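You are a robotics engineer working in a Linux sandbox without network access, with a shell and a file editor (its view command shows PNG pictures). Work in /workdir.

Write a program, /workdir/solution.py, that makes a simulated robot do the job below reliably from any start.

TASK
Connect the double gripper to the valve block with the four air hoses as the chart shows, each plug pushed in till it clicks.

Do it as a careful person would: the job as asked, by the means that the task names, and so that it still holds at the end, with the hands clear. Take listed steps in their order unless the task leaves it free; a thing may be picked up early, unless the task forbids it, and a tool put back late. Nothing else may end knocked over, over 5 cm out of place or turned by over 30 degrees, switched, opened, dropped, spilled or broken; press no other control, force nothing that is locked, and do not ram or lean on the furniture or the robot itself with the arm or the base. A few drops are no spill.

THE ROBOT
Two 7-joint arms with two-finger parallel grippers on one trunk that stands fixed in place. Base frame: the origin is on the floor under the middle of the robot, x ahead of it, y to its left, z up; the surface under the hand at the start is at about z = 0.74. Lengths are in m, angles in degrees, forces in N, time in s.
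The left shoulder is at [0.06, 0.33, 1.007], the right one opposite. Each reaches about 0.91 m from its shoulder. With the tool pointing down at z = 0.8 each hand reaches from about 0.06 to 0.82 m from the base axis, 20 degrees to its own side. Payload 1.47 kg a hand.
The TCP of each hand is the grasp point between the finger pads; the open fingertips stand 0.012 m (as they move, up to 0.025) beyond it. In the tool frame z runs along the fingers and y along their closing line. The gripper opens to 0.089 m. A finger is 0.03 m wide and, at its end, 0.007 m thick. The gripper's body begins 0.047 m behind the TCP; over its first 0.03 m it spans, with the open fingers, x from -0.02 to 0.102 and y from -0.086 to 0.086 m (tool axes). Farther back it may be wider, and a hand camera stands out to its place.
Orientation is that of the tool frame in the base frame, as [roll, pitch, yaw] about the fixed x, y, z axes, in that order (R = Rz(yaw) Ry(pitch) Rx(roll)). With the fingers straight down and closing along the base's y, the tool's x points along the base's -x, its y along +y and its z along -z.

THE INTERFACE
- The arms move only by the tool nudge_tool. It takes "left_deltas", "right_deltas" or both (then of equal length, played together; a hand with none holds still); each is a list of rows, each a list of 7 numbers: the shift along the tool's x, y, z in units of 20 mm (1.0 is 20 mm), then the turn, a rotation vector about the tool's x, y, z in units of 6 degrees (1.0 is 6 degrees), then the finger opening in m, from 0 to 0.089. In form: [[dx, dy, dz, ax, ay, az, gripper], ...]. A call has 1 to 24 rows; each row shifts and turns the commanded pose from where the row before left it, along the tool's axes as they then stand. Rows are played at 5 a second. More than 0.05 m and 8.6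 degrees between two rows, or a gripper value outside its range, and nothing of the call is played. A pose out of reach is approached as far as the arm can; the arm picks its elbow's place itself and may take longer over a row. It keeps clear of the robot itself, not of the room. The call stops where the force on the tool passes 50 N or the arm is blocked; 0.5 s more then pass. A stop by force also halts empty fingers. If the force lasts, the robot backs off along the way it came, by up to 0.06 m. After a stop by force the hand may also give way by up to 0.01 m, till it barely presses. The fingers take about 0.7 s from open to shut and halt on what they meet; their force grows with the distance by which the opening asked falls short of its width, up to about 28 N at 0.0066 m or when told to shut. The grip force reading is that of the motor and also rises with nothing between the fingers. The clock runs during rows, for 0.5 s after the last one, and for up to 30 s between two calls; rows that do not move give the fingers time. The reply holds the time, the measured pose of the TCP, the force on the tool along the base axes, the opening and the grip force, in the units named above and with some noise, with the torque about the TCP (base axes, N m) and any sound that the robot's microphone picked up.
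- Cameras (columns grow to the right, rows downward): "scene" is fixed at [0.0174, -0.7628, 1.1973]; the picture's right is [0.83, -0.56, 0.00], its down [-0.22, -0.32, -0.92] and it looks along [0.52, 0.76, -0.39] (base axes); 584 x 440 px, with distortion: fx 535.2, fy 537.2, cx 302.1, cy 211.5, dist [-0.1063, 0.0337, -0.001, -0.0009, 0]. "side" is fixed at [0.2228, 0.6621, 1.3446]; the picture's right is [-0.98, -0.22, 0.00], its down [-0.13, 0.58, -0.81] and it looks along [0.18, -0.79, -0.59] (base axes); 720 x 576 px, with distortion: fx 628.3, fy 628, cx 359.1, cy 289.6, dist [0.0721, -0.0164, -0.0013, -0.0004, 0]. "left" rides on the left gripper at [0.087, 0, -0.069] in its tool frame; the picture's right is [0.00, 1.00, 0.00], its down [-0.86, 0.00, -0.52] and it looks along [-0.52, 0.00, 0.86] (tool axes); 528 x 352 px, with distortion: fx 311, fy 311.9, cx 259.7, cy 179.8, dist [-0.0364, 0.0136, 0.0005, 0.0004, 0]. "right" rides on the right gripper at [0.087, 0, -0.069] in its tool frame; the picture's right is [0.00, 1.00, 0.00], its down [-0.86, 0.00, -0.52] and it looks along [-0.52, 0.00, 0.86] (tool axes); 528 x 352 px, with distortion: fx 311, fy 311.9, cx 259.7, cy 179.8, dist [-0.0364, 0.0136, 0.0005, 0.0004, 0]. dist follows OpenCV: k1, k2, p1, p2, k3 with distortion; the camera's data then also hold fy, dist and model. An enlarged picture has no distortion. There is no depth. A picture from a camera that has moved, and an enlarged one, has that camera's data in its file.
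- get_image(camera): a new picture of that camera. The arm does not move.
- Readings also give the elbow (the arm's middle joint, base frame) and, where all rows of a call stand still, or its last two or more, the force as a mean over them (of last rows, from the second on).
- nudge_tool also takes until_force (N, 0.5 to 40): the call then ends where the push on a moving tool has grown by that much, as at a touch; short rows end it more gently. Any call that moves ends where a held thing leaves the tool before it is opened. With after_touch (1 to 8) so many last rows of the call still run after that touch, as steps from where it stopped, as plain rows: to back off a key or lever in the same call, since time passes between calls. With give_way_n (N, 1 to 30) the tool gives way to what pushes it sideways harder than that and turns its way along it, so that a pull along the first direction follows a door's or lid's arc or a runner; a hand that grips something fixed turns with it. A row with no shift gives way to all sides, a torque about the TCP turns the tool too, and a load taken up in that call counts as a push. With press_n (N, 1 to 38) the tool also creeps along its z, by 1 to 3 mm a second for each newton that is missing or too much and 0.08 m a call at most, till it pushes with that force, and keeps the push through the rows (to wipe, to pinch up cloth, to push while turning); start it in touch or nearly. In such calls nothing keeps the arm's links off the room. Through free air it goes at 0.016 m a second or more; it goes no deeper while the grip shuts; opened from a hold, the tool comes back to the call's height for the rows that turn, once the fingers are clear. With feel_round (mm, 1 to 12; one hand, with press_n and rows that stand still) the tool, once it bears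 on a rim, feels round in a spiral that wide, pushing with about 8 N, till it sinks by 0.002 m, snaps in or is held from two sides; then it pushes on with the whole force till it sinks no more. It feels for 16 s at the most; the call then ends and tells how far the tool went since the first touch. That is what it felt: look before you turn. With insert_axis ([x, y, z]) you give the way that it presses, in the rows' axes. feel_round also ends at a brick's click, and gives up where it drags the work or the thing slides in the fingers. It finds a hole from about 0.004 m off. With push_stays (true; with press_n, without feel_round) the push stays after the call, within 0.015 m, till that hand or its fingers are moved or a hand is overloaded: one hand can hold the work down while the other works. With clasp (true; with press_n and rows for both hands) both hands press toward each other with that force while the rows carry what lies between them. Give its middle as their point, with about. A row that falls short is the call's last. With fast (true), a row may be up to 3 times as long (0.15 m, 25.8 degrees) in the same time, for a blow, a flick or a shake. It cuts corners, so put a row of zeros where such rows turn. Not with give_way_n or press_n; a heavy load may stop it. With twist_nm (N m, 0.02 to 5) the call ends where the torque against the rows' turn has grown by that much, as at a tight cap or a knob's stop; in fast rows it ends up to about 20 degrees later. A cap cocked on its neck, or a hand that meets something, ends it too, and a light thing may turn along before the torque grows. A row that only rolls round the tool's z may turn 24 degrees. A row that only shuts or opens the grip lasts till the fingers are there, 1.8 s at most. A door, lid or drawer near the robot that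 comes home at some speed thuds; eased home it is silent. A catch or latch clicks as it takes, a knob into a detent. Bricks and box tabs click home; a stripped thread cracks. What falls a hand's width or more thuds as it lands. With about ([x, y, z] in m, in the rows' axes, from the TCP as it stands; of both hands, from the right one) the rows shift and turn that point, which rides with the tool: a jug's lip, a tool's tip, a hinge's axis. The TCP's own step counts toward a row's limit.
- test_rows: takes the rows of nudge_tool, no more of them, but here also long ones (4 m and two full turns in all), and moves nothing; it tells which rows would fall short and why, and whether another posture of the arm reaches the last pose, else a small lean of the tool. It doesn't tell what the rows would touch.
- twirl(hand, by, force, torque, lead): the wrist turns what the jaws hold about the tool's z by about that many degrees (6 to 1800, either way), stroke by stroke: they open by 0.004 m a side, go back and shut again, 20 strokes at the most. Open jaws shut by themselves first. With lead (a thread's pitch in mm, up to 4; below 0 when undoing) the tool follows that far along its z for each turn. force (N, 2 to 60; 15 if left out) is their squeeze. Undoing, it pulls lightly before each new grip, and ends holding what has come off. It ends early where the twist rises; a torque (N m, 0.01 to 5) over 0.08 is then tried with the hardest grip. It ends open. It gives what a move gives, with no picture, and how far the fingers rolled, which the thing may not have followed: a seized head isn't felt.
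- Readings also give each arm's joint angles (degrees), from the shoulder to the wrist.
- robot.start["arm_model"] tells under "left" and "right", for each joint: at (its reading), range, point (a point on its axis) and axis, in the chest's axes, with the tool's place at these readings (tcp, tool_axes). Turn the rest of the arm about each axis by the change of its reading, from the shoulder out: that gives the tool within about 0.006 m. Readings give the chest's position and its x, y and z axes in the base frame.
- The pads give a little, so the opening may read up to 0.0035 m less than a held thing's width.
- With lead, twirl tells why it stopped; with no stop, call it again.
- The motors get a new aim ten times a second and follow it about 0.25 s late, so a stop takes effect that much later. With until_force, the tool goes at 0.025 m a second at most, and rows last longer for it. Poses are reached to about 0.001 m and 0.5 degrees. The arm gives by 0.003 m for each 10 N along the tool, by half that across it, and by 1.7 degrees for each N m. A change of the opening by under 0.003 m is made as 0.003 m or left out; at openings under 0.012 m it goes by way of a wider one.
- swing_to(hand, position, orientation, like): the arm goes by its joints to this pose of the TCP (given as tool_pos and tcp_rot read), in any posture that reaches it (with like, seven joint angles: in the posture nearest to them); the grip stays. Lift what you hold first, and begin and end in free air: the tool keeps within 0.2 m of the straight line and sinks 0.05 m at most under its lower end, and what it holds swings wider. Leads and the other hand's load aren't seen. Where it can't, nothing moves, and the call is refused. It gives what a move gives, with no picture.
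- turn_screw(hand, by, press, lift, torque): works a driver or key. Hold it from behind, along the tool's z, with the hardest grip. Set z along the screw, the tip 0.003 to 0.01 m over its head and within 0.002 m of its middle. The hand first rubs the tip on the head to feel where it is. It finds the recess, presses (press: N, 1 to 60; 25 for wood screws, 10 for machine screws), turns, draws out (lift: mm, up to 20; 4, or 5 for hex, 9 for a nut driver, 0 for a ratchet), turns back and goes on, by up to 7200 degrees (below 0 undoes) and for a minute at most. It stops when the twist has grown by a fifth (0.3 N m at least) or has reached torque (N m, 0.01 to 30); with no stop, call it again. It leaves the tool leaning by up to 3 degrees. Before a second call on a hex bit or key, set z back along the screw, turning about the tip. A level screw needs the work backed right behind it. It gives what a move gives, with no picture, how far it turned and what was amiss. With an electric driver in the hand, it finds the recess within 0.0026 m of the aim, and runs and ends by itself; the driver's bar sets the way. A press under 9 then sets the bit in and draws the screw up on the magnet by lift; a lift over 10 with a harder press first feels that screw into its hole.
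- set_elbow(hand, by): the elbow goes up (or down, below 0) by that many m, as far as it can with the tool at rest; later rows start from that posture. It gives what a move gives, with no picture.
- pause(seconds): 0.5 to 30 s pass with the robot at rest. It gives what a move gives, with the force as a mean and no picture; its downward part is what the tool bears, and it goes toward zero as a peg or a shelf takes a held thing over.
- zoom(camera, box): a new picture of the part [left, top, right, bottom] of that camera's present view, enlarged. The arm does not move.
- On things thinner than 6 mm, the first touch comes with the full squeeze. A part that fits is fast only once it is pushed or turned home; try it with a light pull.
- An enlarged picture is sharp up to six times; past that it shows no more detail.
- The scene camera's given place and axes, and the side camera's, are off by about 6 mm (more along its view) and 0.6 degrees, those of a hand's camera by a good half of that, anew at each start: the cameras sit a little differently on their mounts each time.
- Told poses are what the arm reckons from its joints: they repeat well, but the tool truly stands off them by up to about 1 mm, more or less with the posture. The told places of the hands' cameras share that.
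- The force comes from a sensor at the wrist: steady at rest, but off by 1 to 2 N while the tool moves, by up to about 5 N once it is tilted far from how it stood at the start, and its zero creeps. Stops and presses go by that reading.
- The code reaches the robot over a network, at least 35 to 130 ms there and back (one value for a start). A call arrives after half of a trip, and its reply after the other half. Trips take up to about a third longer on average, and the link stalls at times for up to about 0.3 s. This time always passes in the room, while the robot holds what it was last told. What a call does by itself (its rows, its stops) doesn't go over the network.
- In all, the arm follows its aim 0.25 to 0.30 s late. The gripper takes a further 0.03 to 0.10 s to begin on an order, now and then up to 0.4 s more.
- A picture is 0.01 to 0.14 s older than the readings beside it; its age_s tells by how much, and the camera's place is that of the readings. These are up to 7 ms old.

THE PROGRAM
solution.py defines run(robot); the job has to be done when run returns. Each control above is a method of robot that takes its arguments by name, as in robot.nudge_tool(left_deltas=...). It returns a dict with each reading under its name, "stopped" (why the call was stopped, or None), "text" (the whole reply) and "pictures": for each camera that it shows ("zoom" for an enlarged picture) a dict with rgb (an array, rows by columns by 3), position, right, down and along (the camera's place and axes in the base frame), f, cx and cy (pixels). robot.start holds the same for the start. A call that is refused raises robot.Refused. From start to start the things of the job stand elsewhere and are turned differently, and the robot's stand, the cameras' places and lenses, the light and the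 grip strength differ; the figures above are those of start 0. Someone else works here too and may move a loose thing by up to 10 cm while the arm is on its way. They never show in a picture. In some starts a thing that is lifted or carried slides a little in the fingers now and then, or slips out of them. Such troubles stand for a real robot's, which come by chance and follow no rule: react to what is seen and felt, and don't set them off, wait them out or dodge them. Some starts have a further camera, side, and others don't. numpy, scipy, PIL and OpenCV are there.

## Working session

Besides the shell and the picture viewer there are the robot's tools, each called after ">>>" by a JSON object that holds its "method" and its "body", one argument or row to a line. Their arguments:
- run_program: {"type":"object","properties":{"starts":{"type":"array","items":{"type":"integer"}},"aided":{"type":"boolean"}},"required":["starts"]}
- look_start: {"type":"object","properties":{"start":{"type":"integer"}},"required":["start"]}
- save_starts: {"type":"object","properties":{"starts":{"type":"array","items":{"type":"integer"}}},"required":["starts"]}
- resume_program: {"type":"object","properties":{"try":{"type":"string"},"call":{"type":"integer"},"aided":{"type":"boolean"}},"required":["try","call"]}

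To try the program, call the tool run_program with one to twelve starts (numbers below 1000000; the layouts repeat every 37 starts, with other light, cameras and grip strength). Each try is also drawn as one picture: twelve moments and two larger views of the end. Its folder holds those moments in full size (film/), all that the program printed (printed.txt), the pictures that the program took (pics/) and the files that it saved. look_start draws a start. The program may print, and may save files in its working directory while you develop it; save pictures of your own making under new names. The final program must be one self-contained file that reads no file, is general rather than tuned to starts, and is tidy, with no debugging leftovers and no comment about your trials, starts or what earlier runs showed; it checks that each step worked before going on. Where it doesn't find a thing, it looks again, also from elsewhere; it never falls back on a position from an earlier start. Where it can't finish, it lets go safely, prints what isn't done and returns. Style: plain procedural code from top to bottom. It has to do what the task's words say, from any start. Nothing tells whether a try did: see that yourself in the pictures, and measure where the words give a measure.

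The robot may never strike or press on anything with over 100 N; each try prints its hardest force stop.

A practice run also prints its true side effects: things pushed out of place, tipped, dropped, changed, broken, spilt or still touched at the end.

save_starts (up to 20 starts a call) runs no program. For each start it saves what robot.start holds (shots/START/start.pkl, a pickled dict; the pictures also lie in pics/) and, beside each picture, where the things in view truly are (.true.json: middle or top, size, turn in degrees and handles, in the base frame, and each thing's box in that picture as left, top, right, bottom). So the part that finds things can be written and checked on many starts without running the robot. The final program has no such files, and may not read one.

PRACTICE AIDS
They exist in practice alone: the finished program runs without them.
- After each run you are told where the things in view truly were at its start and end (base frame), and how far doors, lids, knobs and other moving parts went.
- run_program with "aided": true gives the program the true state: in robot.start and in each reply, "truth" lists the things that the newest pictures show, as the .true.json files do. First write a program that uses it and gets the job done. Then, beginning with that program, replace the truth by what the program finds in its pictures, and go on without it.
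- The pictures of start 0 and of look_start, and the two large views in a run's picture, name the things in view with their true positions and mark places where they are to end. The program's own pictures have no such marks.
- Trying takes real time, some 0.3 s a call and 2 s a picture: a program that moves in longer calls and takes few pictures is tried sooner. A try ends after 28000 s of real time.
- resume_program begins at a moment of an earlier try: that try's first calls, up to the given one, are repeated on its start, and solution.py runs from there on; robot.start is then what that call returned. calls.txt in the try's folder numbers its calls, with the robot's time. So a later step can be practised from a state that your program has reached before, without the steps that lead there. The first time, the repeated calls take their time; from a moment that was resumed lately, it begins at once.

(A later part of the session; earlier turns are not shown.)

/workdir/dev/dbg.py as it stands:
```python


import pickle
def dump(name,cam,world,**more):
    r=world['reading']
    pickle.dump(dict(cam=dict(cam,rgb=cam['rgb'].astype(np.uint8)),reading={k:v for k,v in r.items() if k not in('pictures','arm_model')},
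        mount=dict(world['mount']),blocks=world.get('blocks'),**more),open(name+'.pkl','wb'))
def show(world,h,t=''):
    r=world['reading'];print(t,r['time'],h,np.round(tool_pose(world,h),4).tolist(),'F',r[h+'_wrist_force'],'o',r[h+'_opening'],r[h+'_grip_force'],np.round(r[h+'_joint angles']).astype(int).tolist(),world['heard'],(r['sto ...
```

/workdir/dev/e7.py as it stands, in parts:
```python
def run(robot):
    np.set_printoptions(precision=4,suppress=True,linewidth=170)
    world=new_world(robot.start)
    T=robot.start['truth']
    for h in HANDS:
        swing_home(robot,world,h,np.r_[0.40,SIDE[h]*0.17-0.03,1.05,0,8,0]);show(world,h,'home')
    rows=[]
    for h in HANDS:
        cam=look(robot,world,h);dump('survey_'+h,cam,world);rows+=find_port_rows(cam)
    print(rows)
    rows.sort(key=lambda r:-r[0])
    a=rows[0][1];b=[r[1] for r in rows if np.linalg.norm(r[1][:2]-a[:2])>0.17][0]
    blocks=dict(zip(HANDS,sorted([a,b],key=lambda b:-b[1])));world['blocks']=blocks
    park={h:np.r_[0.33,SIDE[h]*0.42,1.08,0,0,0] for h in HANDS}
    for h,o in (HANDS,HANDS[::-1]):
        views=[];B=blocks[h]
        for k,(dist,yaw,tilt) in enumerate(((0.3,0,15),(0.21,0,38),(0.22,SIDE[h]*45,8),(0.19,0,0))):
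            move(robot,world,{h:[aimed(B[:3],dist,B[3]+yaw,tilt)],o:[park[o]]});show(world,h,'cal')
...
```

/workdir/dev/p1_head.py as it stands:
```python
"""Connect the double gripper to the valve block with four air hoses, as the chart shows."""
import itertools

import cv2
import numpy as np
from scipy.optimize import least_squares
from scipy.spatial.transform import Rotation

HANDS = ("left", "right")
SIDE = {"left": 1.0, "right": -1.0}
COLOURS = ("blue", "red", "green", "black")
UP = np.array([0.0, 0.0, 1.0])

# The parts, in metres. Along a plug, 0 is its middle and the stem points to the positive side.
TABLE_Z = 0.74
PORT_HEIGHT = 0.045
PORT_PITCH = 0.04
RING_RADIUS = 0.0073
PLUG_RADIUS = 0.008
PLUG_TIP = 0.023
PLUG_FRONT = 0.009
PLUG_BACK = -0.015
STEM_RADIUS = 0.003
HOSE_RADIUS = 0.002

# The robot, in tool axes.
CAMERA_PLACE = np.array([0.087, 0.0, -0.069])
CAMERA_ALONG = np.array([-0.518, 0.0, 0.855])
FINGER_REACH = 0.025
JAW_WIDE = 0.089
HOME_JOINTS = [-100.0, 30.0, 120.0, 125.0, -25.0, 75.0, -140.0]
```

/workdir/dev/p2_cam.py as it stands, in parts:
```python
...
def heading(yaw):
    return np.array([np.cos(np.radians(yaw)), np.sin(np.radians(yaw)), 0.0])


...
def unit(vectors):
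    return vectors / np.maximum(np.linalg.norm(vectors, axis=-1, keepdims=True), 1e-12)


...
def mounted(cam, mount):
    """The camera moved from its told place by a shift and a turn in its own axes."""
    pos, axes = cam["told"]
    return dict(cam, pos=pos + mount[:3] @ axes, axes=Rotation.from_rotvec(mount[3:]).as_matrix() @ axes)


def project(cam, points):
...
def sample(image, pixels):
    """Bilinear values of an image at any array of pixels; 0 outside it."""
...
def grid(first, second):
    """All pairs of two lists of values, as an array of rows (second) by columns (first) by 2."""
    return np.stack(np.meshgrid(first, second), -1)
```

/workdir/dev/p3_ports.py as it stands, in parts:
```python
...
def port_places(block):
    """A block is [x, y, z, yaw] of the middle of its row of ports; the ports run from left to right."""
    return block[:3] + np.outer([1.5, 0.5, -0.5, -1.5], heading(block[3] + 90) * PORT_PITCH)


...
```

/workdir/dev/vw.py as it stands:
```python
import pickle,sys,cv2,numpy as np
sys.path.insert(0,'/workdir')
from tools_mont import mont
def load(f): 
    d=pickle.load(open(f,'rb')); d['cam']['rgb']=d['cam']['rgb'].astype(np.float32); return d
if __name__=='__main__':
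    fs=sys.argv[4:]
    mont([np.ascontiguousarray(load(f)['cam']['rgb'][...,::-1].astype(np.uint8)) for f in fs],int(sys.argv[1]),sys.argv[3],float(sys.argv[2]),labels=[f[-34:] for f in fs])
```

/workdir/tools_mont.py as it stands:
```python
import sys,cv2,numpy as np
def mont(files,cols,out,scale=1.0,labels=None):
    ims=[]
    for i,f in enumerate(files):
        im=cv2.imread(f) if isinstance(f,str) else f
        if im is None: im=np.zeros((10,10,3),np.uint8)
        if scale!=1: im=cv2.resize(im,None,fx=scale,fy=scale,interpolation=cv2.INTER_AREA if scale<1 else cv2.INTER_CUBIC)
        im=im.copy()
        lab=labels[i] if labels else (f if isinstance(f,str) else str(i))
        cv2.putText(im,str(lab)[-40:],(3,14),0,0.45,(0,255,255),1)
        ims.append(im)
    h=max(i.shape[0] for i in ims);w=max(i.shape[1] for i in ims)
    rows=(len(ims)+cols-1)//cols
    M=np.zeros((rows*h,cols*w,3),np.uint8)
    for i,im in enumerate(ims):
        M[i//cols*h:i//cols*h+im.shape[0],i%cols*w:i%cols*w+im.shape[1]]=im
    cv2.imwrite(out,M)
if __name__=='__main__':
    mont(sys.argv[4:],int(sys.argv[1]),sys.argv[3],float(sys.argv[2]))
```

View /workdir/tmp/a.png

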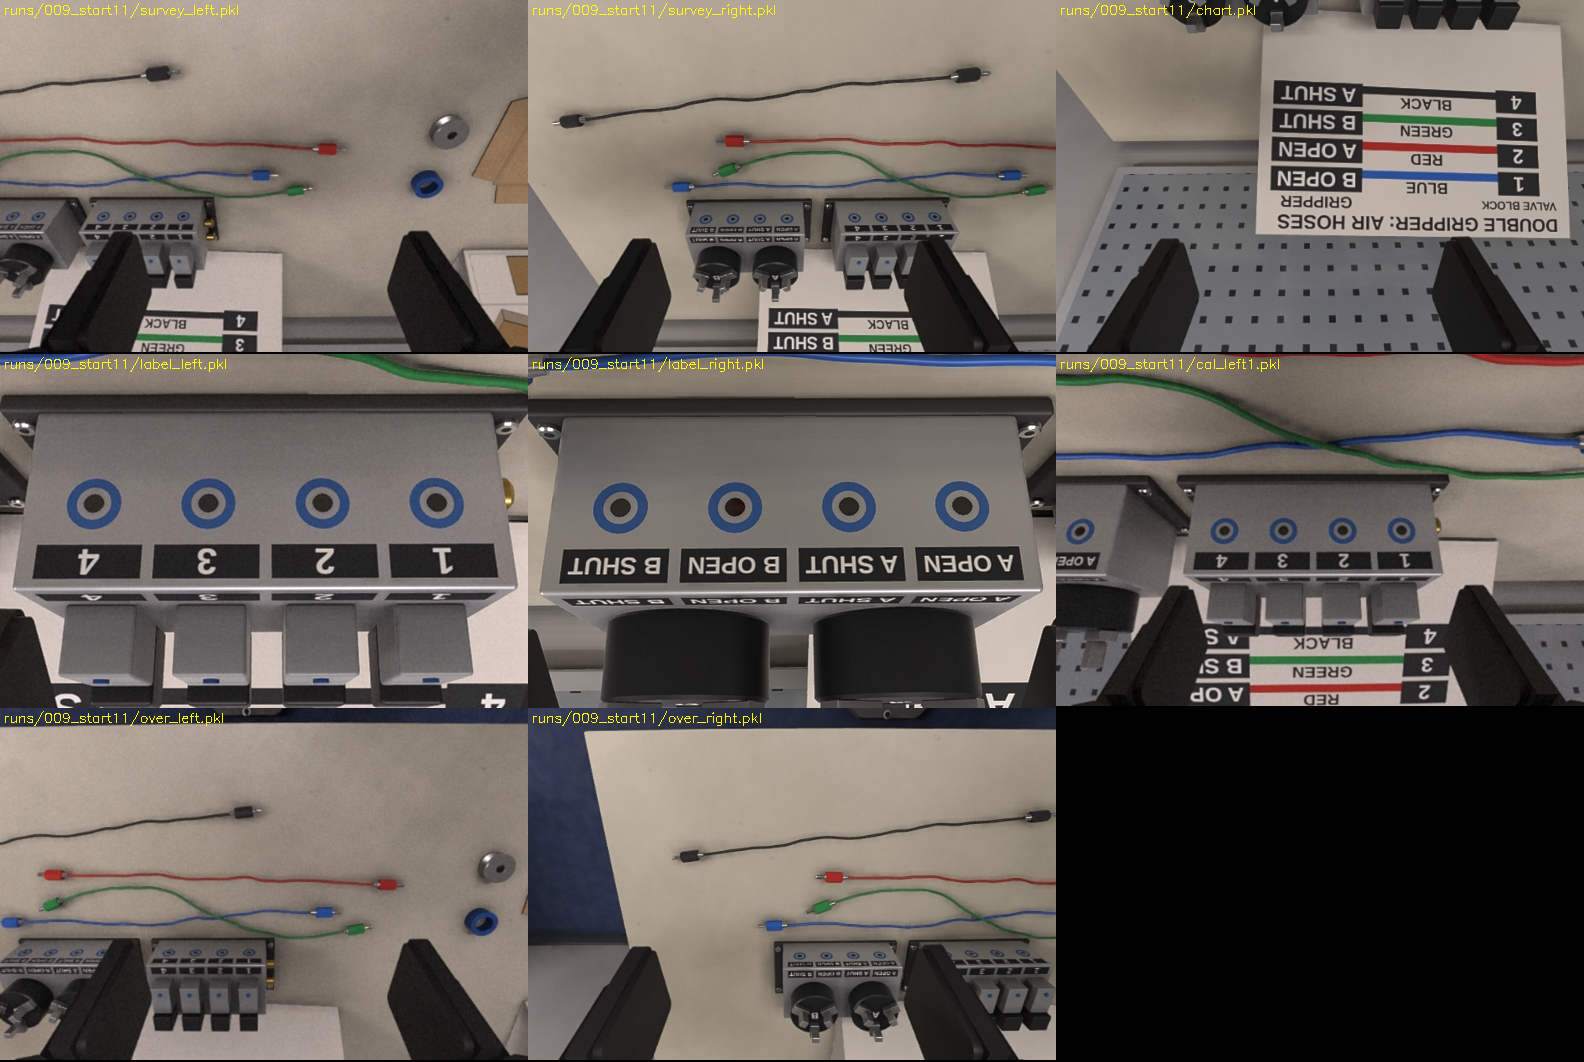

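View /workdir/tmp/b.png

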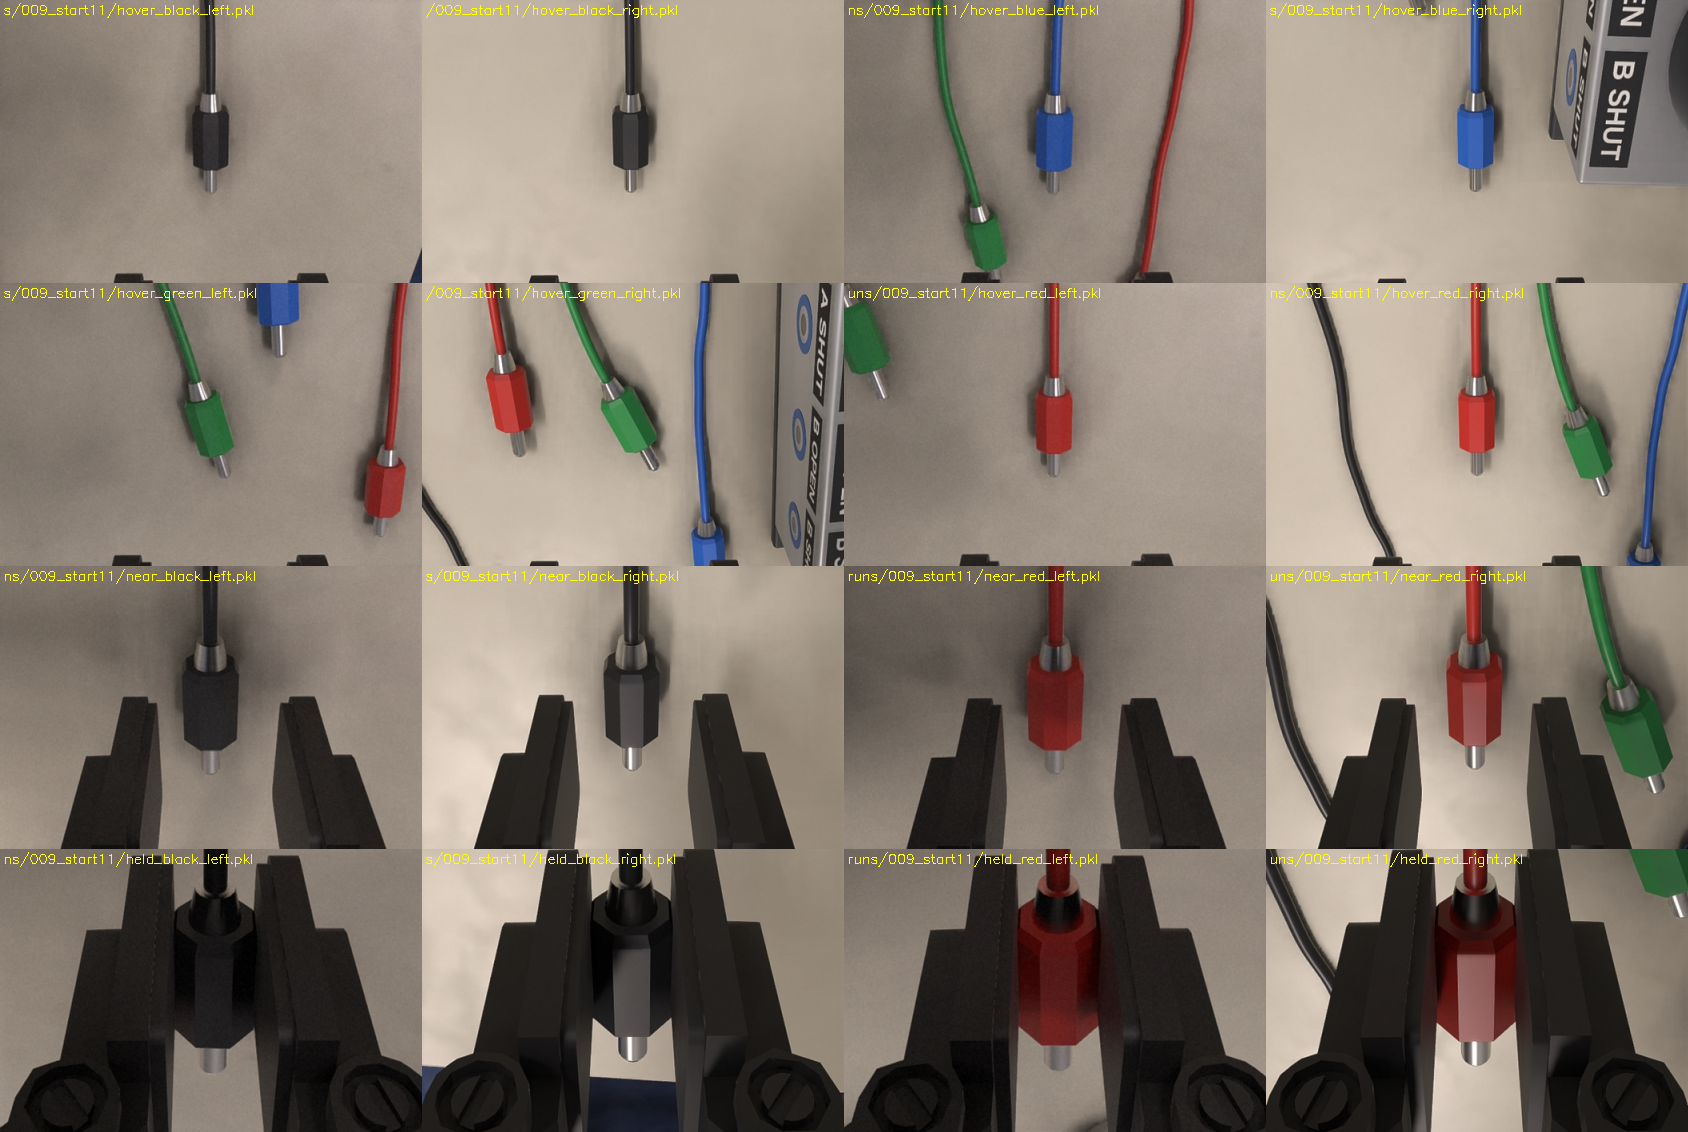

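```bash
cd /workdir && python3 dev/lay.py | sed 's/ z \[.*//' | tr -d "'" ; sed -i 's/^def show(world,h,t=.*/&\n    if QUIET: return/; s/^import pickle/import pickle\nQUIET=False/' dev/dbg.py; sed -e 's/^    print(rows)/    pass/; s/^            print(n,world.*/            pass/' dev/e7.py > tmp/e7q.py; (cat dev/p1_head.py dev/p2_cam.py dev/p3_ports.py dev/p4_move.py dev/dbg.py tmp/e7q.py; echo "QUIET=True") > solution.py; python3 -c "import solution"
```

```text
0 [greenL d=40 out=56, greenR d=31 out=59]
1 [blueR d=34 out=-80, greenL d=11 out=81, blackL d=67 out=54]
2 [blueL d=58 out=-42, [greenR~blue 19]]
3 [greenL d=2 out=128, [greenR~black 20], blackR d=63 out=49]
4 [[blueL~green 0], [greenR~blue 25]]
5 [[blueL~black 9], blueR d=31 out=124, greenL d=73 out=146, greenR d=17 out=-37, [blackL~red 20]]
6 [blueR d=82 out=130, greenL d=70 out=88, greenR d=76 out=27, [greenR~blue 14]]
7 [[blueR~red 14], [redL~black 23], greenL d=74 out=-14, greenR d=48 out=130]
8 [[blueL~red 16], greenL d=47 out=168, greenR d=32 out=-52, [greenR~black 12], blackR d=33 out=10]
9 [blueL d=41 out=-41, blueR d=84 out=133, [redL~black 9], greenR d=29 out=13]
10 [blueL d=37 out=-22, greenR d=55 out=-38, [greenR~blue 25]]
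11 [blueL d=48 out=96, [blueL~green 25], blueR d=31 out=18, greenL d=18 out=148, greenR d=62 out=-56]
12 [blueL d=57 out=-55, [blueL~green 17], [blueL~black 12], blueR d=58 out=172, greenL d=65 out=146, [greenR~black 19], blackL d=30 out=10]
13 [blueL d=46 out=-23, greenL d=-21 out=162, greenR d=63 out=-52]
14 [blueR d=63 out=-31, greenL d=50 out=16, greenR d=32 out=99, [blackL~red 15]]
15 [blueL d=34 out=42, greenR d=33 out=47]
16 [blueL d=35 out=-23, [blueL~green 7], blueR d=84 out=131, greenL d=15 out=114, blackL d=80 out=165, blackR d=31 out=-60]
17 [blueL d=36 out=13, blueR d=20 out=101, greenR d=61 out=-22, [blackL~green 20], blackR d=64 out=97]
18 [[blueR~black 23], greenR d=44 out=-52]
19 [blueL d=45 out=157, greenL d=44 out=2, [greenL~blue 24]]
20 [blueR d=47 out=-56, [blueR~green 18], redL d=77 out=134, greenL d=61 out=39, greenR d=68 out=75]
21 [blueR d=48 out=-62, [greenL~blue 17]]
22 [blueL d=75 out=138, greenL d=11 out=107, [blackL~blue 16], blackR d=46 out=105]
23 [blueL d=46 out=175, [blueR~green 25], greenL d=78 out=108, [greenL~blue 19], [blackR~red 22]]
24 [blueL d=24 out=150, greenL d=40 out=-28, [greenL~blue 25], greenR d=71 out=134, blackR d=28 out=9]
25 [blueL d=57 out=17, blueR d=-6 out=92, greenL d=-25 out=175]
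26 [blueL d=18 out=178, greenR d=49 out=-9]
27 [greenL d=47 out=109, greenR d=30 out=4, blackR d=45 out=-59, [blackR~green 12]]
28 [blueL d=49 out=-40, greenL d=-12 out=160, greenR d=70 out=-49, [greenR~blue 16], [greenR~black 5], blackR d=59 out=9]
29 [blueR d=46 out=-23, [blueR~green 16], greenL d=39 out=52, greenR d=68 out=63]
30 [greenR d=-5 out=110, blackL d=44 out=159, blackR d=56 out=-44]
31 [greenL d=69 out=127]
32 [greenR d=59 out=-72, [blackR~red 16]]
33 [blueR d=36 out=-34, greenL d=-10 out=66, blackL d=59 out=65]
34 [blueL d=40 out=106, blueR d=36 out=9, greenL d=59 out=28, [greenL~blue 19]]
35 [[blueR~red 23], greenL d=79 out=148, greenR d=54 out=-34]
36 [[blueL~green 9], blueR d=48 out=139, [greenR~black 19 plug], [blackR~green 15 plug]]
```

>>> {"method": "run_program", "body": {
  "starts": [5,1,16,36,9,28],
  "aided": true
}}

```text
start 5: the program ran to its end; ended at 89 s after 83 calls; force stops 0; side effects: none; picture: runs/010_start5/film.png
truly, at the start (base frame, m): blue air hose middle [0.547, -0.074, 0.743]; blue hose plug middle [0.487, 0.17, 0.748], turned -167.0 degrees; blue hose plug middle [0.609, -0.317, 0.748], turned -166.0 degrees; red air hose middle [0.431, 0.116, 0.743]; red hose plug middle [0.477, 0.363, 0.748], turned 169.0 degrees; red hose plug middle [0.386, -0.131, 0.748], turned 170.0 degrees; green air hose middle [0.577, 0.089, 0.743]; green hose plug middle [0.567, 0.339, 0.748], turned -180.0 degrees; green hose plug middle [0.623, -0.156, 0.748], turned -159.0 degrees; black air hose middle [0.474, 0.012, 0.743]; black hose plug middle [0.479, 0.263, 0.748], turned 178.0 degrees; black hose plug middle [0.469, -0.239, 0.748], turned 179.0 degrees
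truly, at the end (base frame, m): blue air hose middle [0.547, -0.074, 0.743]; blue hose plug middle [0.487, 0.17, 0.748], turned -167.0 degrees; blue hose plug middle [0.609, -0.317, 0.748], turned -166.0 degrees; red air hose middle [0.432, 0.116, 0.743]; red hose plug middle [0.476, 0.363, 0.748], turned 170.0 degrees; red hose plug middle [0.387, -0.13, 0.748], turned 170.0 degrees; green air hose middle [0.577, 0.089, 0.743]; green hose plug middle [0.567, 0.339, 0.748], turned -180.0 degrees; green hose plug middle [0.623, -0.156, 0.748], turned -159.0 degrees; black air hose middle [0.473, 0.012, 0.743]; black hose plug middle [0.479, 0.262, 0.748], turned 178.0 degrees; black hose plug middle [0.469, -0.239, 0.748], turned 179.0 degrees; steel pulley middle [0.52, 0.535, 0.749], turned -90.0 degrees; blue spacer middle [0.61, 0.535, 0.749], turned -90.0 degrees; brown sample box lid flap middle [0.54, 0.625, 0.741], turned to 0.0 degrees (shut 90.0, open 0.0)
truly, parts that move: brown sample box lid flap turns from 90 (shut) to 0 (open) degrees: 0 at the start, 0 to 0 on the way, 0 at the end; brown sample box right lid wing turns from 90 (shut) to 0 (open) degrees: 0 at the start, 0 to 0 on the way, 0 at the end

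start 1: the program ran to its end; ended at 73 s after 66 calls; force stops 0; side effects: none; picture: runs/010_start1/film.png
truly, at the start (base frame, m): blue air hose middle [0.497, 0.032, 0.744]; blue hose plug middle [0.443, 0.276, 0.748], turned -173.0 degrees; blue hose plug middle [0.555, -0.212, 0.748], turned -172.0 degrees; red air hose middle [0.371, -0.165, 0.743]; red hose plug middle [0.39, 0.085, 0.748], turned 176.0 degrees; red hose plug middle [0.352, -0.415, 0.748], turned 176.0 degrees; green air hose middle [0.544, -0.066, 0.743]; green hose plug middle [0.579, 0.175, 0.748], turned -174.0 degrees; green hose plug middle [0.489, -0.305, 0.748], turned -178.0 degrees; black air hose middle [0.439, -0.078, 0.744]; black hose plug middle [0.522, 0.148, 0.748], turned 146.0 degrees; black hose plug middle [0.426, -0.324, 0.748], turned 174.0 degrees; steel pulley middle [0.47, 0.435, 0.749], turned -90.0 degrees; blue spacer middle [0.56, 0.435, 0.749], turned -90.0 degrees
truly, at the end (base frame, m): blue air hose middle [0.497, 0.032, 0.744]; blue hose plug middle [0.443, 0.276, 0.748], turned -173.0 degrees; blue hose plug middle [0.555, -0.212, 0.748], turned -172.0 degrees; red air hose middle [0.37, -0.165, 0.743]; red hose plug middle [0.389, 0.085, 0.748], turned 176.0 degrees; red hose plug middle [0.352, -0.416, 0.748], turned 176.0 degrees; green air hose middle [0.544, -0.066, 0.743]; green hose plug middle [0.579, 0.175, 0.748], turned -174.0 degrees; green hose plug middle [0.489, -0.305, 0.748], turned -178.0 degrees; black air hose middle [0.439, -0.078, 0.744]; black hose plug middle [0.522, 0.148, 0.748], turned 146.0 degrees; black hose plug middle [0.426, -0.324, 0.748], turned 174.0 degrees; blue spacer middle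 [0.56, 0.435, 0.749], turned -90.0 degrees; steel pulley middle [0.47, 0.435, 0.749], turned -90.0 degrees; hose chart middle [0.818, -0.202, 0.873], turned -88.0 degrees; brown sample box lid flap middle [0.49, 0.525, 0.741], turned to 0.0 degrees (shut 90.0, open 0.0)
truly, parts that move: brown sample box lid flap turns from 90 (shut) to 0 (open) degrees: 0 at the start, 0 to 0 on the way, 0 at the end; brown sample box right lid wing turns from 90 (shut) to 0 (open) degrees: 0 at the start, 0 to 0 on the way, 0 at the end

start 16: the program ran to its end; ended at 75 s after 66 calls; force stops 0; side effects: none; picture: runs/010_start16/film.png
truly, at the start (base frame, m): blue air hose middle [0.486, -0.126, 0.743]; blue hose plug middle [0.505, 0.12, 0.748], turned -169.0 degrees; blue hose plug middle [0.456, -0.374, 0.748], turned 175.0 degrees; red air hose middle [0.291, -0.041, 0.743]; red hose plug middle [0.304, 0.209, 0.748], turned 177.0 degrees; red hose plug middle [0.278, -0.292, 0.748], turned 177.0 degrees; green air hose middle [0.516, 0.011, 0.743]; green hose plug middle [0.525, 0.258, 0.748], turned 178.0 degrees; green hose plug middle [0.432, -0.213, 0.748], turned 137.0 degrees; black air hose middle [0.501, 0.062, 0.745]; black hose plug middle [0.46, 0.309, 0.748], turned -174.0 degrees; black hose plug middle [0.509, -0.183, 0.748], turned 166.0 degrees; hose chart middle [0.785, -0.05, 0.873], turned -91.0 degrees
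truly, at the end (base frame, m): blue air hose middle [0.486, -0.126, 0.743]; blue hose plug middle [0.505, 0.12, 0.748], turned -169.0 degrees; blue hose plug middle [0.456, -0.374, 0.748], turned 175.0 degrees; red air hose middle [0.291, -0.041, 0.743]; red hose plug middle [0.303, 0.209, 0.748], turned 177.0 degrees; red hose plug middle [0.277, -0.292, 0.748], turned 177.0 degrees; green air hose middle [0.516, 0.011, 0.743]; green hose plug middle [0.525, 0.258, 0.748], turned 178.0 degrees; green hose plug middle [0.432, -0.213, 0.748], turned 137.0 degrees; black air hose middle [0.501, 0.062, 0.745]; black hose plug middle [0.46, 0.309, 0.748], turned -174.0 degrees; black hose plug middle [0.509, -0.183, 0.748], turned 166.0 degrees; steel pulley middle [0.42, 0.485, 0.749], turned -90.0 degrees; blue spacer middle [0.51, 0.485, 0.749], turned -90.0 degrees; hose chart middle [0.785, -0.05, 0.873], turned -91.0 degrees; brown sample box lid flap middle [0.44, 0.575, 0.741], turned to 0.0 degrees (shut 90.0, open 0.0)
truly, parts that move: brown sample box lid flap turns from 90 (shut) to 0 (open) degrees: 0 at the start, 0 to 0 on the way, 0 at the end

start 36: the program ran to its end; ended at 92 s after 83 calls; force stops 0; side effects: none; picture: runs/010_start36/film.png
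truly, at the start (base frame, m): blue air hose middle [0.557, -0.183, 0.743]; blue hose plug middle [0.519, 0.065, 0.748], turned -169.0 degrees; blue hose plug middle [0.592, -0.432, 0.748], turned -172.0 degrees; red air hose middle [0.427, -0.024, 0.743]; red hose plug middle [0.417, 0.227, 0.748], turned -178.0 degrees; red hose plug middle [0.438, -0.275, 0.748], turned -178.0 degrees; green air hose middle [0.527, -0.118, 0.743]; green hose plug middle [0.528, 0.132, 0.748], turned -178.0 degrees; green hose plug middle [0.532, -0.368, 0.748], turned -174.0 degrees; black air hose middle [0.515, -0.09, 0.744]; black hose plug middle [0.467, 0.157, 0.748], turned -167.0 degrees; black hose plug middle [0.547, -0.338, 0.748], turned -178.0 degrees
truly, at the end (base frame, m): blue air hose middle [0.557, -0.183, 0.743]; blue hose plug middle [0.519, 0.065, 0.748], turned -169.0 degrees; blue hose plug middle [0.592, -0.432, 0.748], turned -172.0 degrees; red air hose middle [0.428, -0.023, 0.743]; red hose plug middle [0.416, 0.228, 0.748], turned -177.0 degrees; red hose plug middle [0.437, -0.274, 0.748], turned -178.0 degrees; green air hose middle [0.526, -0.119, 0.743]; green hose plug middle [0.528, 0.132, 0.748], turned -178.0 degrees; green hose plug middle [0.527, -0.37, 0.748], turned -178.0 degrees; black air hose middle [0.506, -0.091, 0.744]; black hose plug middle [0.467, 0.157, 0.748], turned -171.0 degrees; black hose plug middle [0.547, -0.338, 0.748], turned -170.0 degrees; steel pulley middle [0.52, 0.435, 0.749], turned -90.0 degrees; blue spacer middle [0.61, 0.435, 0.749], turned -90.0 degrees; hose chart middle [0.877, -0.147, 0.873], turned -85.0 degrees; brown sample box lid flap middle [0.54, 0.525, 0.741], turned to 0.0 degrees (shut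 90.0, open 0.0)
truly, parts that move: brown sample box right lid wing turns from 90 (shut) to 0 (open) degrees: 0 at the start, 0 to 0 on the way, 0 at the end; brown sample box lid flap turns from 90 (shut) to 0 (open) degrees: 0 at the start, 0 to 0 on the way, 0 at the end

start 9: the program ran to its end; ended at 99 s after 83 calls; force stops 0; side effects: none; picture: runs/010_start9/film.png
truly, at the start (base frame, m): blue air hose middle [0.535, -0.187, 0.745]; blue hose plug middle [0.548, 0.052, 0.748], turned -159.0 degrees; blue hose plug middle [0.505, -0.426, 0.748], turned -169.0 degrees; red air hose middle [0.373, -0.188, 0.743]; red hose plug middle [0.385, 0.063, 0.748], turned 177.0 degrees; red hose plug middle [0.361, -0.438, 0.748], turned 177.0 degrees; green air hose middle [0.525, -0.058, 0.743]; green hose plug middle [0.485, 0.189, 0.748], turned -172.0 degrees; green hose plug middle [0.56, -0.306, 0.748], turned -171.0 degrees; black air hose middle [0.364, -0.034, 0.743]; black hose plug middle [0.392, 0.215, 0.748], turned 174.0 degrees; black hose plug middle [0.336, -0.284, 0.748], turned 174.0 degrees
truly, at the end (base frame, m): blue air hose middle [0.535, -0.187, 0.745]; blue hose plug middle [0.548, 0.052, 0.748], turned -159.0 degrees; blue hose plug middle [0.505, -0.426, 0.748], turned -169.0 degrees; red air hose middle [0.373, -0.188, 0.743]; red hose plug middle [0.386, 0.063, 0.748], turned 177.0 degrees; red hose plug middle [0.36, -0.438, 0.748], turned 177.0 degrees; green air hose middle [0.525, -0.058, 0.743]; green hose plug middle [0.485, 0.189, 0.748], turned -172.0 degrees; green hose plug middle [0.56, -0.306, 0.748], turned -171.0 degrees; black air hose middle [0.364, -0.035, 0.743];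 black hose plug middle [0.39, 0.215, 0.748], turned 175.0 degrees; black hose plug middle [0.335, -0.284, 0.748], turned 173.0 degrees; steel pulley middle [0.47, 0.435, 0.749], turned -90.0 degrees; blue spacer middle [0.56, 0.435, 0.749], turned -90.0 degrees; brown sample box lid flap middle [0.49, 0.525, 0.741], turned to 0.0 degrees (shut 90.0, open 0.0)
truly, parts that move: brown sample box lid flap turns from 90 (shut) to 0 (open) degrees: 0 at the start, 0 to 0 on the way, 0 at the end

start 28: the program ran to its end; ended at 74 s after 66 calls; force stops 0; side effects: none; picture: runs/010_start28/film.png
truly, at the start (base frame, m): blue air hose middle [0.511, -0.196, 0.744]; blue hose plug middle [0.54, 0.053, 0.748], turned 176.0 degrees; blue hose plug middle [0.477, -0.445, 0.748], turned 173.0 degrees; red air hose middle [0.356, -0.086, 0.743]; red hose plug middle [0.374, 0.165, 0.748], turned 176.0 degrees; red hose plug middle [0.337, -0.336, 0.748], turned 176.0 degrees; green air hose middle [0.557, 0.006, 0.743]; green hose plug middle [0.602, 0.253, 0.748], turned 169.0 degrees; green hose plug middle [0.519, -0.243, 0.748], turned 172.0 degrees; black air hose middle [0.497, -0.057, 0.743]; black hose plug middle [0.482, 0.192, 0.748], turned -176.0 degrees; black hose plug middle [0.53, -0.302, 0.748], turned 178.0 degrees
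truly, at the end (base frame, m): blue air hose middle [0.511, -0.196, 0.744]; blue hose plug middle [0.54, 0.053, 0.748], turned 176.0 degrees; blue hose plug middle [0.477, -0.445, 0.748], turned 173.0 degrees; red air hose middle [0.355, -0.086, 0.743]; red hose plug middle [0.373, 0.165, 0.748], turned 176.0 degrees; red hose plug middle [0.337, -0.336, 0.748], turned 176.0 degrees; green air hose middle [0.557, 0.006, 0.743]; green hose plug middle [0.602, 0.253, 0.748], turned 169.0 degrees; green hose plug middle [0.519, -0.243, 0.748], turned 172.0 degrees; black air hose middle [0.497, -0.057, 0.743]; black hose plug middle [0.482, 0.192, 0.748], turned -176.0 degrees; black hose plug middle [0.53, -0.302, 0.748], turned 178.0 degrees; steel pulley middle [0.47, 0.435, 0.749], turned -90.0 degrees; blue spacer middle [0.56, 0.435, 0.749], turned -90.0 degrees; hose chart middle [0.82, -0.065, 0.873], turned -86.0 degrees; brown sample box lid flap middle [0.49, 0.525, 0.741], turned to 0.0 degrees (shut 90.0, open 0.0)
truly, parts that move: brown sample box lid flap turns from 90 (shut) to 0 (open) degrees: 0 at the start, 0 to 0 on the way, 0 at the end; brown sample box right lid wing turns from 90 (shut) to 0 (open) degrees: 0 at the start, 0 to 0 on the way, 0 at the end
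```

```bash
cd /workdir && python3 dev/vw.py 4 0.9 tmp/a.png runs/010_*/over_*.pkl;  python3 dev/vw.py 6 0.6 tmp/b.png runs/010_*/chart.pkl runs/010_*/label_*.pkl
```

```text
(no output)
```

View /workdir/tmp/a.png

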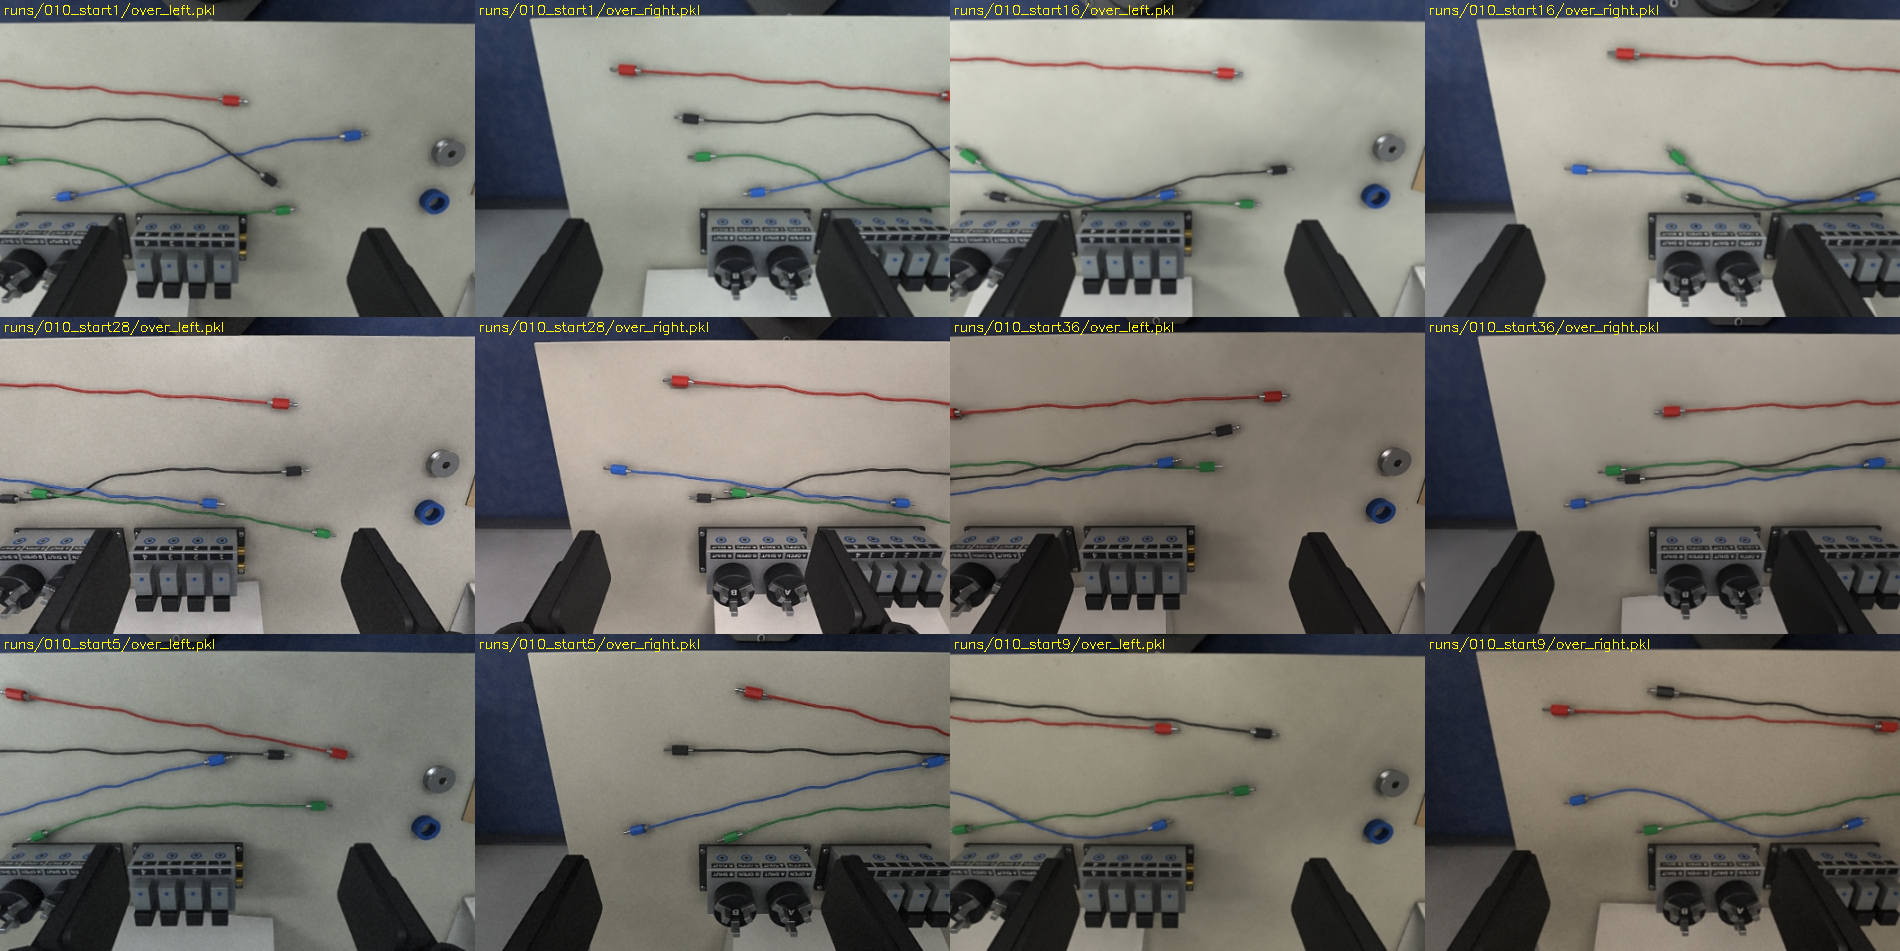

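View /workdir/tmp/b.png

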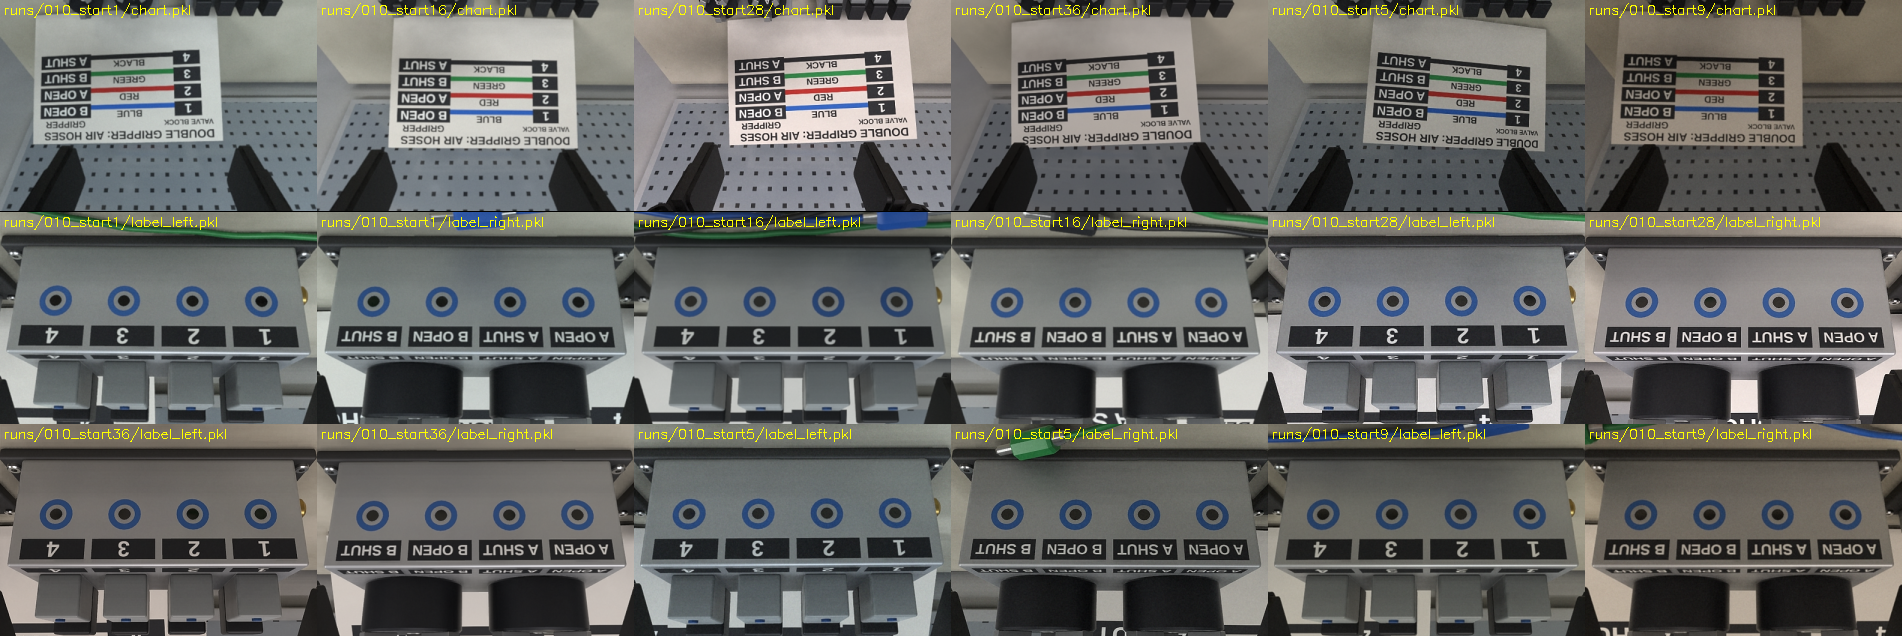

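```bash
cd /workdir && cat > dev/p5_chart.py <<'EOF'


# ---------------------------------------------------------------- chart

def colour_strengths(rgb):
    """How clearly each value shows each hose colour, once the ground has been scaled to 1."""
    red, green, blue = np.moveaxis(rgb, -1, 0)
    top = rgb.max(-1)
    lead = {"blue": (blue - np.maximum(red, green) / 2 - red / 2) / 1.0, "red": red - np.maximum(green, blue),
            "green": green - (red + blue) / 2}
    strengths = {colour: np.clip(value / (top + 0.1), 0, 1) for colour, value in lead.items()}
    strengths["black"] = np.clip(1.0 - top - 2.0 * (top - rgb.min(-1)), 0, 1)
    return strengths


def lettering(patch):
    """The light writing on a dark label, cut out and brought to a common size and contrast."""
    grey = patch.mean(-1)
    low, high = np.percentile(grey, [20, 99.5])
    ink = np.clip((grey - low) / (high - low + 1e-6), 0, 1).astype(np.float32)
    count, parts, boxes, _ = cv2.connectedComponentsWithStats((ink > 0.45).astype(np.uint8))
    rim = np.unique(np.r_[parts[0], parts[-1], parts[:, 0], parts[:, -1]])
    rows, columns = np.nonzero(np.isin(parts, [k for k in range(1, count) if k not in rim and boxes[k, 4] > 30]))
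    if not len(rows):
        return np.zeros(24 * 72)
    cut = cv2.resize(ink[rows.min():rows.max() + 1, columns.min():columns.max() + 1], (72, 24), interpolation=cv2.INTER_AREA)
    cut = cv2.GaussianBlur(cut, (0, 0), 1.0).ravel()
    return unit(cut - cut.mean())


def port_labels(cam, block):
    flat = grid(np.linspace(0.0178, -0.0178, 200), np.linspace(0.0272, 0.0148, 70))
    return [lettering(sample(cam["rgb"], project(cam, place + flat[..., :1] * heading(block[3] + 90) + flat[..., 1:] * UP)))
            for place in port_places(block)]


def chart_rows(cam):
    """For each colour the writing at the two ends of its bar on the chart, or None if the chart is not seen whole."""
    rgb = cam["rgb"][::-1, ::-1].copy()
    paper = cv2.GaussianBlur(cv2.morphologyEx(cv2.GaussianBlur(rgb, (0, 0), 1.5), cv2.MORPH_CLOSE, np.ones((45, 45))), (0, 0), 9)
    strengths, bars = colour_strengths(rgb / paper), {}
    for colour in COLOURS[:3]:
        mask = cv2.morphologyEx((strengths[colour] > 0.6 * np.sort(strengths[colour], None)[-300]).astype(np.uint8), cv2.MORPH_OPEN, np.ones((3, 15)))
        count, parts, boxes, _ = cv2.connectedComponentsWithStats(mask)
        if count < 2:
            return None
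        rows, columns = np.nonzero(parts == 1 + np.argmax(boxes[1:, 4]))
        ends = np.array([columns.min(), columns.max()])
        bars[colour] = np.c_[ends, np.polyval(np.polyfit(columns, rows, 1), ends)]
    choices = []
    for black in range(4):
        order = sorted(bars, key=lambda colour: bars[colour][:, 1].sum())
        order.insert(black, "black")
        plan = np.array([[end, order.index(colour)] for colour in bars for end in (0, 1)], float)
        matrix = cv2.findHomography(plan, np.vstack(list(bars.values())))[0]
        if matrix is not None:
            bar = cv2.perspectiveTransform(grid(np.linspace(-0.3, 1.6, 60), [float(black)]), matrix)
            cells = cv2.perspectiveTransform(grid([-0.25, -0.05, 1.03], np.arange(4.0)), matrix)
            choices.append((sample(strengths["black"], bar)[0, 10:40].mean() + sample(strengths["black"], cells).mean(), order, matrix))
    if not choices:
        return None
    _, order, matrix = max(choices, key=lambda choice: choice[0])
    return {colour: [lettering(sample(rgb, cv2.perspectiveTransform(
        grid(np.linspace(*span), row + np.linspace(-0.42, 0.42, 70)), matrix))) for span in ((-0.3, 0.0, 90), (1.0, 1.68, 200))]
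        for row, colour in enumerate(order)}


def match_chart(rows, labels):
    """For each colour its two ports, as (block, number), or None if the writing does not match clearly."""
    ports = [(hand, number) for hand in HANDS for number in range(4)]
    likeness = np.array([cell for colour in COLOURS for cell in rows[colour]]) @ np.array([labels[h][n] for h, n in ports]).T
    best = likeness.argmax(1)
    plan = {colour: dict(ports[k] for k in pair) for colour, pair in zip(COLOURS, best.reshape(4, 2))}
    clear = len(set(best)) == 8 and likeness.max(1).min() > 0.6 and all(len(ends) == 2 for ends in plan.values())
    return (plan if clear else None), likeness
EOF
cat > dev/off.py <<'EOF'
import sys,glob,pickle,time
sys.path[:0]=['/workdir','/workdir/dev']
from tools_mont import mont
from vw import load
for f in sorted(glob.glob('/workdir/dev/p[0-9]_*.py')): exec(compile(open(f).read(),f,'exec'))
np.set_printoptions(precision=4,suppress=True,linewidth=190)
bgr=lambda a:np.ascontiguousarray(np.clip(a,0,255)[...,::-1].astype(np.uint8))
RUNS=sorted(glob.glob('/workdir/runs/009_*')+glob.glob('/workdir/runs/010_*'))
EOF
cat > dev/t2.py <<'EOF'
exec(open('/workdir/dev/off.py').read())
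ims=[]
L0=lettering
def lettering(p):
    ims.append(bgr(p)); return L0(p)
for R in RUNS:
    c=load(R+'/chart.pkl');lab={}
    for h in HANDS:
        l=load(R+f'/label_{h}.pkl'); lab[h]=port_labels(mounted(l['cam'],c['mount'][h]),c['blocks'][h])
    rows=chart_rows(c['cam'])
    plan,lk=match_chart(rows,lab);s=np.sort(lk,1)
    print(R[-8:],plan,s[:,-1].round(2),(s[:,-1]-s[:,-2]).round(2))
    print('   ',c['blocks'],c['mount'])
mont(ims,8,'tmp/a.png',labels=['']*len(ims))
EOF
python3 dev/t2.py
```

```text
_start11 None [0. 0. 0. 0. 0. 0. 0. 0.] [0. 0. 0. 0. 0. 0. 0. 0.]
    {'left': array([ 0.6402, -0.0388,  0.7862,  0.2245]), 'right': array([ 0.64  , -0.2603,  0.7843,  0.3917])} {'left': array([-0.0035,  0.0026,  0.0029,  0.0044,  0.0037, -0.001 ]), 'right': array([-0.0003,  0.0006,  0.0021,  0.0022, -0.0045, -0.0032])}
0_start1 None [0. 0. 0. 0. 0. 0. 0. 0.] [0. 0. 0. 0. 0. 0. 0. 0.]
    {'left': array([0.5893, 0.0088, 0.7859, 0.1308]), 'right': array([ 0.589 , -0.2087,  0.7848,  0.2786])} {'left': array([-0.002 , -0.0025,  0.0077, -0.0011,  0.0024,  0.0069]), 'right': array([ 0.0014, -0.001 ,  0.0034,  0.0074,  0.0108, -0.0011])}
_start16 None [0. 0. 0. 0. 0. 0. 0. 0.] [0. 0. 0. 0. 0. 0. 0. 0.]
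    {'left': array([0.5407, 0.0604, 0.7856, 0.2729]), 'right': array([ 0.5404, -0.1606,  0.7847,  0.1977])} {'left': array([ 0.0009, -0.0018,  0.0015,  0.0003, -0.006 ,  0.0006]), 'right': array([-0.0006, -0.0018,  0.0113,  0.0012, -0.0042,  0.0031])}
_start28 None [0. 0. 0. 0. 0. 0. 0. 0.] [0. 0. 0. 0. 0. 0. 0. 0.]
    {'left': array([0.5889, 0.0105, 0.7852, 0.096 ]), 'right': array([ 0.5905, -0.2092,  0.7845, -0.0348])} {'left': array([-0.0007, -0.0005,  0.003 ,  0.0059, -0.0004, -0.0056]), 'right': array([ 0.0013, -0.0006, -0.0079,  0.0016,  0.0002, -0.0007])}
_start36 None [0. 0. 0. 0. 0. 0. 0. 0.] [0. 0. 0. 0. 0. 0. 0. 0.]
    {'left': array([0.6401, 0.0111, 0.7857, 0.1845]), 'right': array([ 0.6405, -0.2101,  0.7846,  0.2436])} {'left': array([ 0.0012, -0.0002,  0.0056,  0.0081, -0.0021, -0.0043]), 'right': array([-0.0012,  0.0016,  0.0051, -0.0009,  0.0009, -0.0014])}
0_start5 None [0. 0. 0. 0. 0. 0. 0. 0.] [0. 0. 0. 0. 0. 0. 0. 0.]
    {'left': array([0.6385, 0.1101, 0.7851, 0.1565]), 'right': array([ 0.6391, -0.1086,  0.7843,  0.1548])} {'left': array([ 0.0001,  0.0015,  0.0008,  0.0015, -0.0062, -0.0036]), 'right': array([-0.0019, -0.0016,  0.0068,  0.0048, -0.0058,  0.0036])}
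0_start9 None [0. 0. 0. 0. 0. 0. 0. 0.] [0. 0. 0. 0. 0. 0. 0. 0.]
    {'left': array([0.5907, 0.0102, 0.786 , 0.1539]), 'right': array([ 0.59  , -0.2097,  0.7848,  0.1147])} {'left': array([-0.001 , -0.0028,  0.0028, -0.0009, -0.0029,  0.0011]), 'right': array([ 0.0004,  0.0016,  0.0068, -0.0005, -0.0025, -0.0057])}
```

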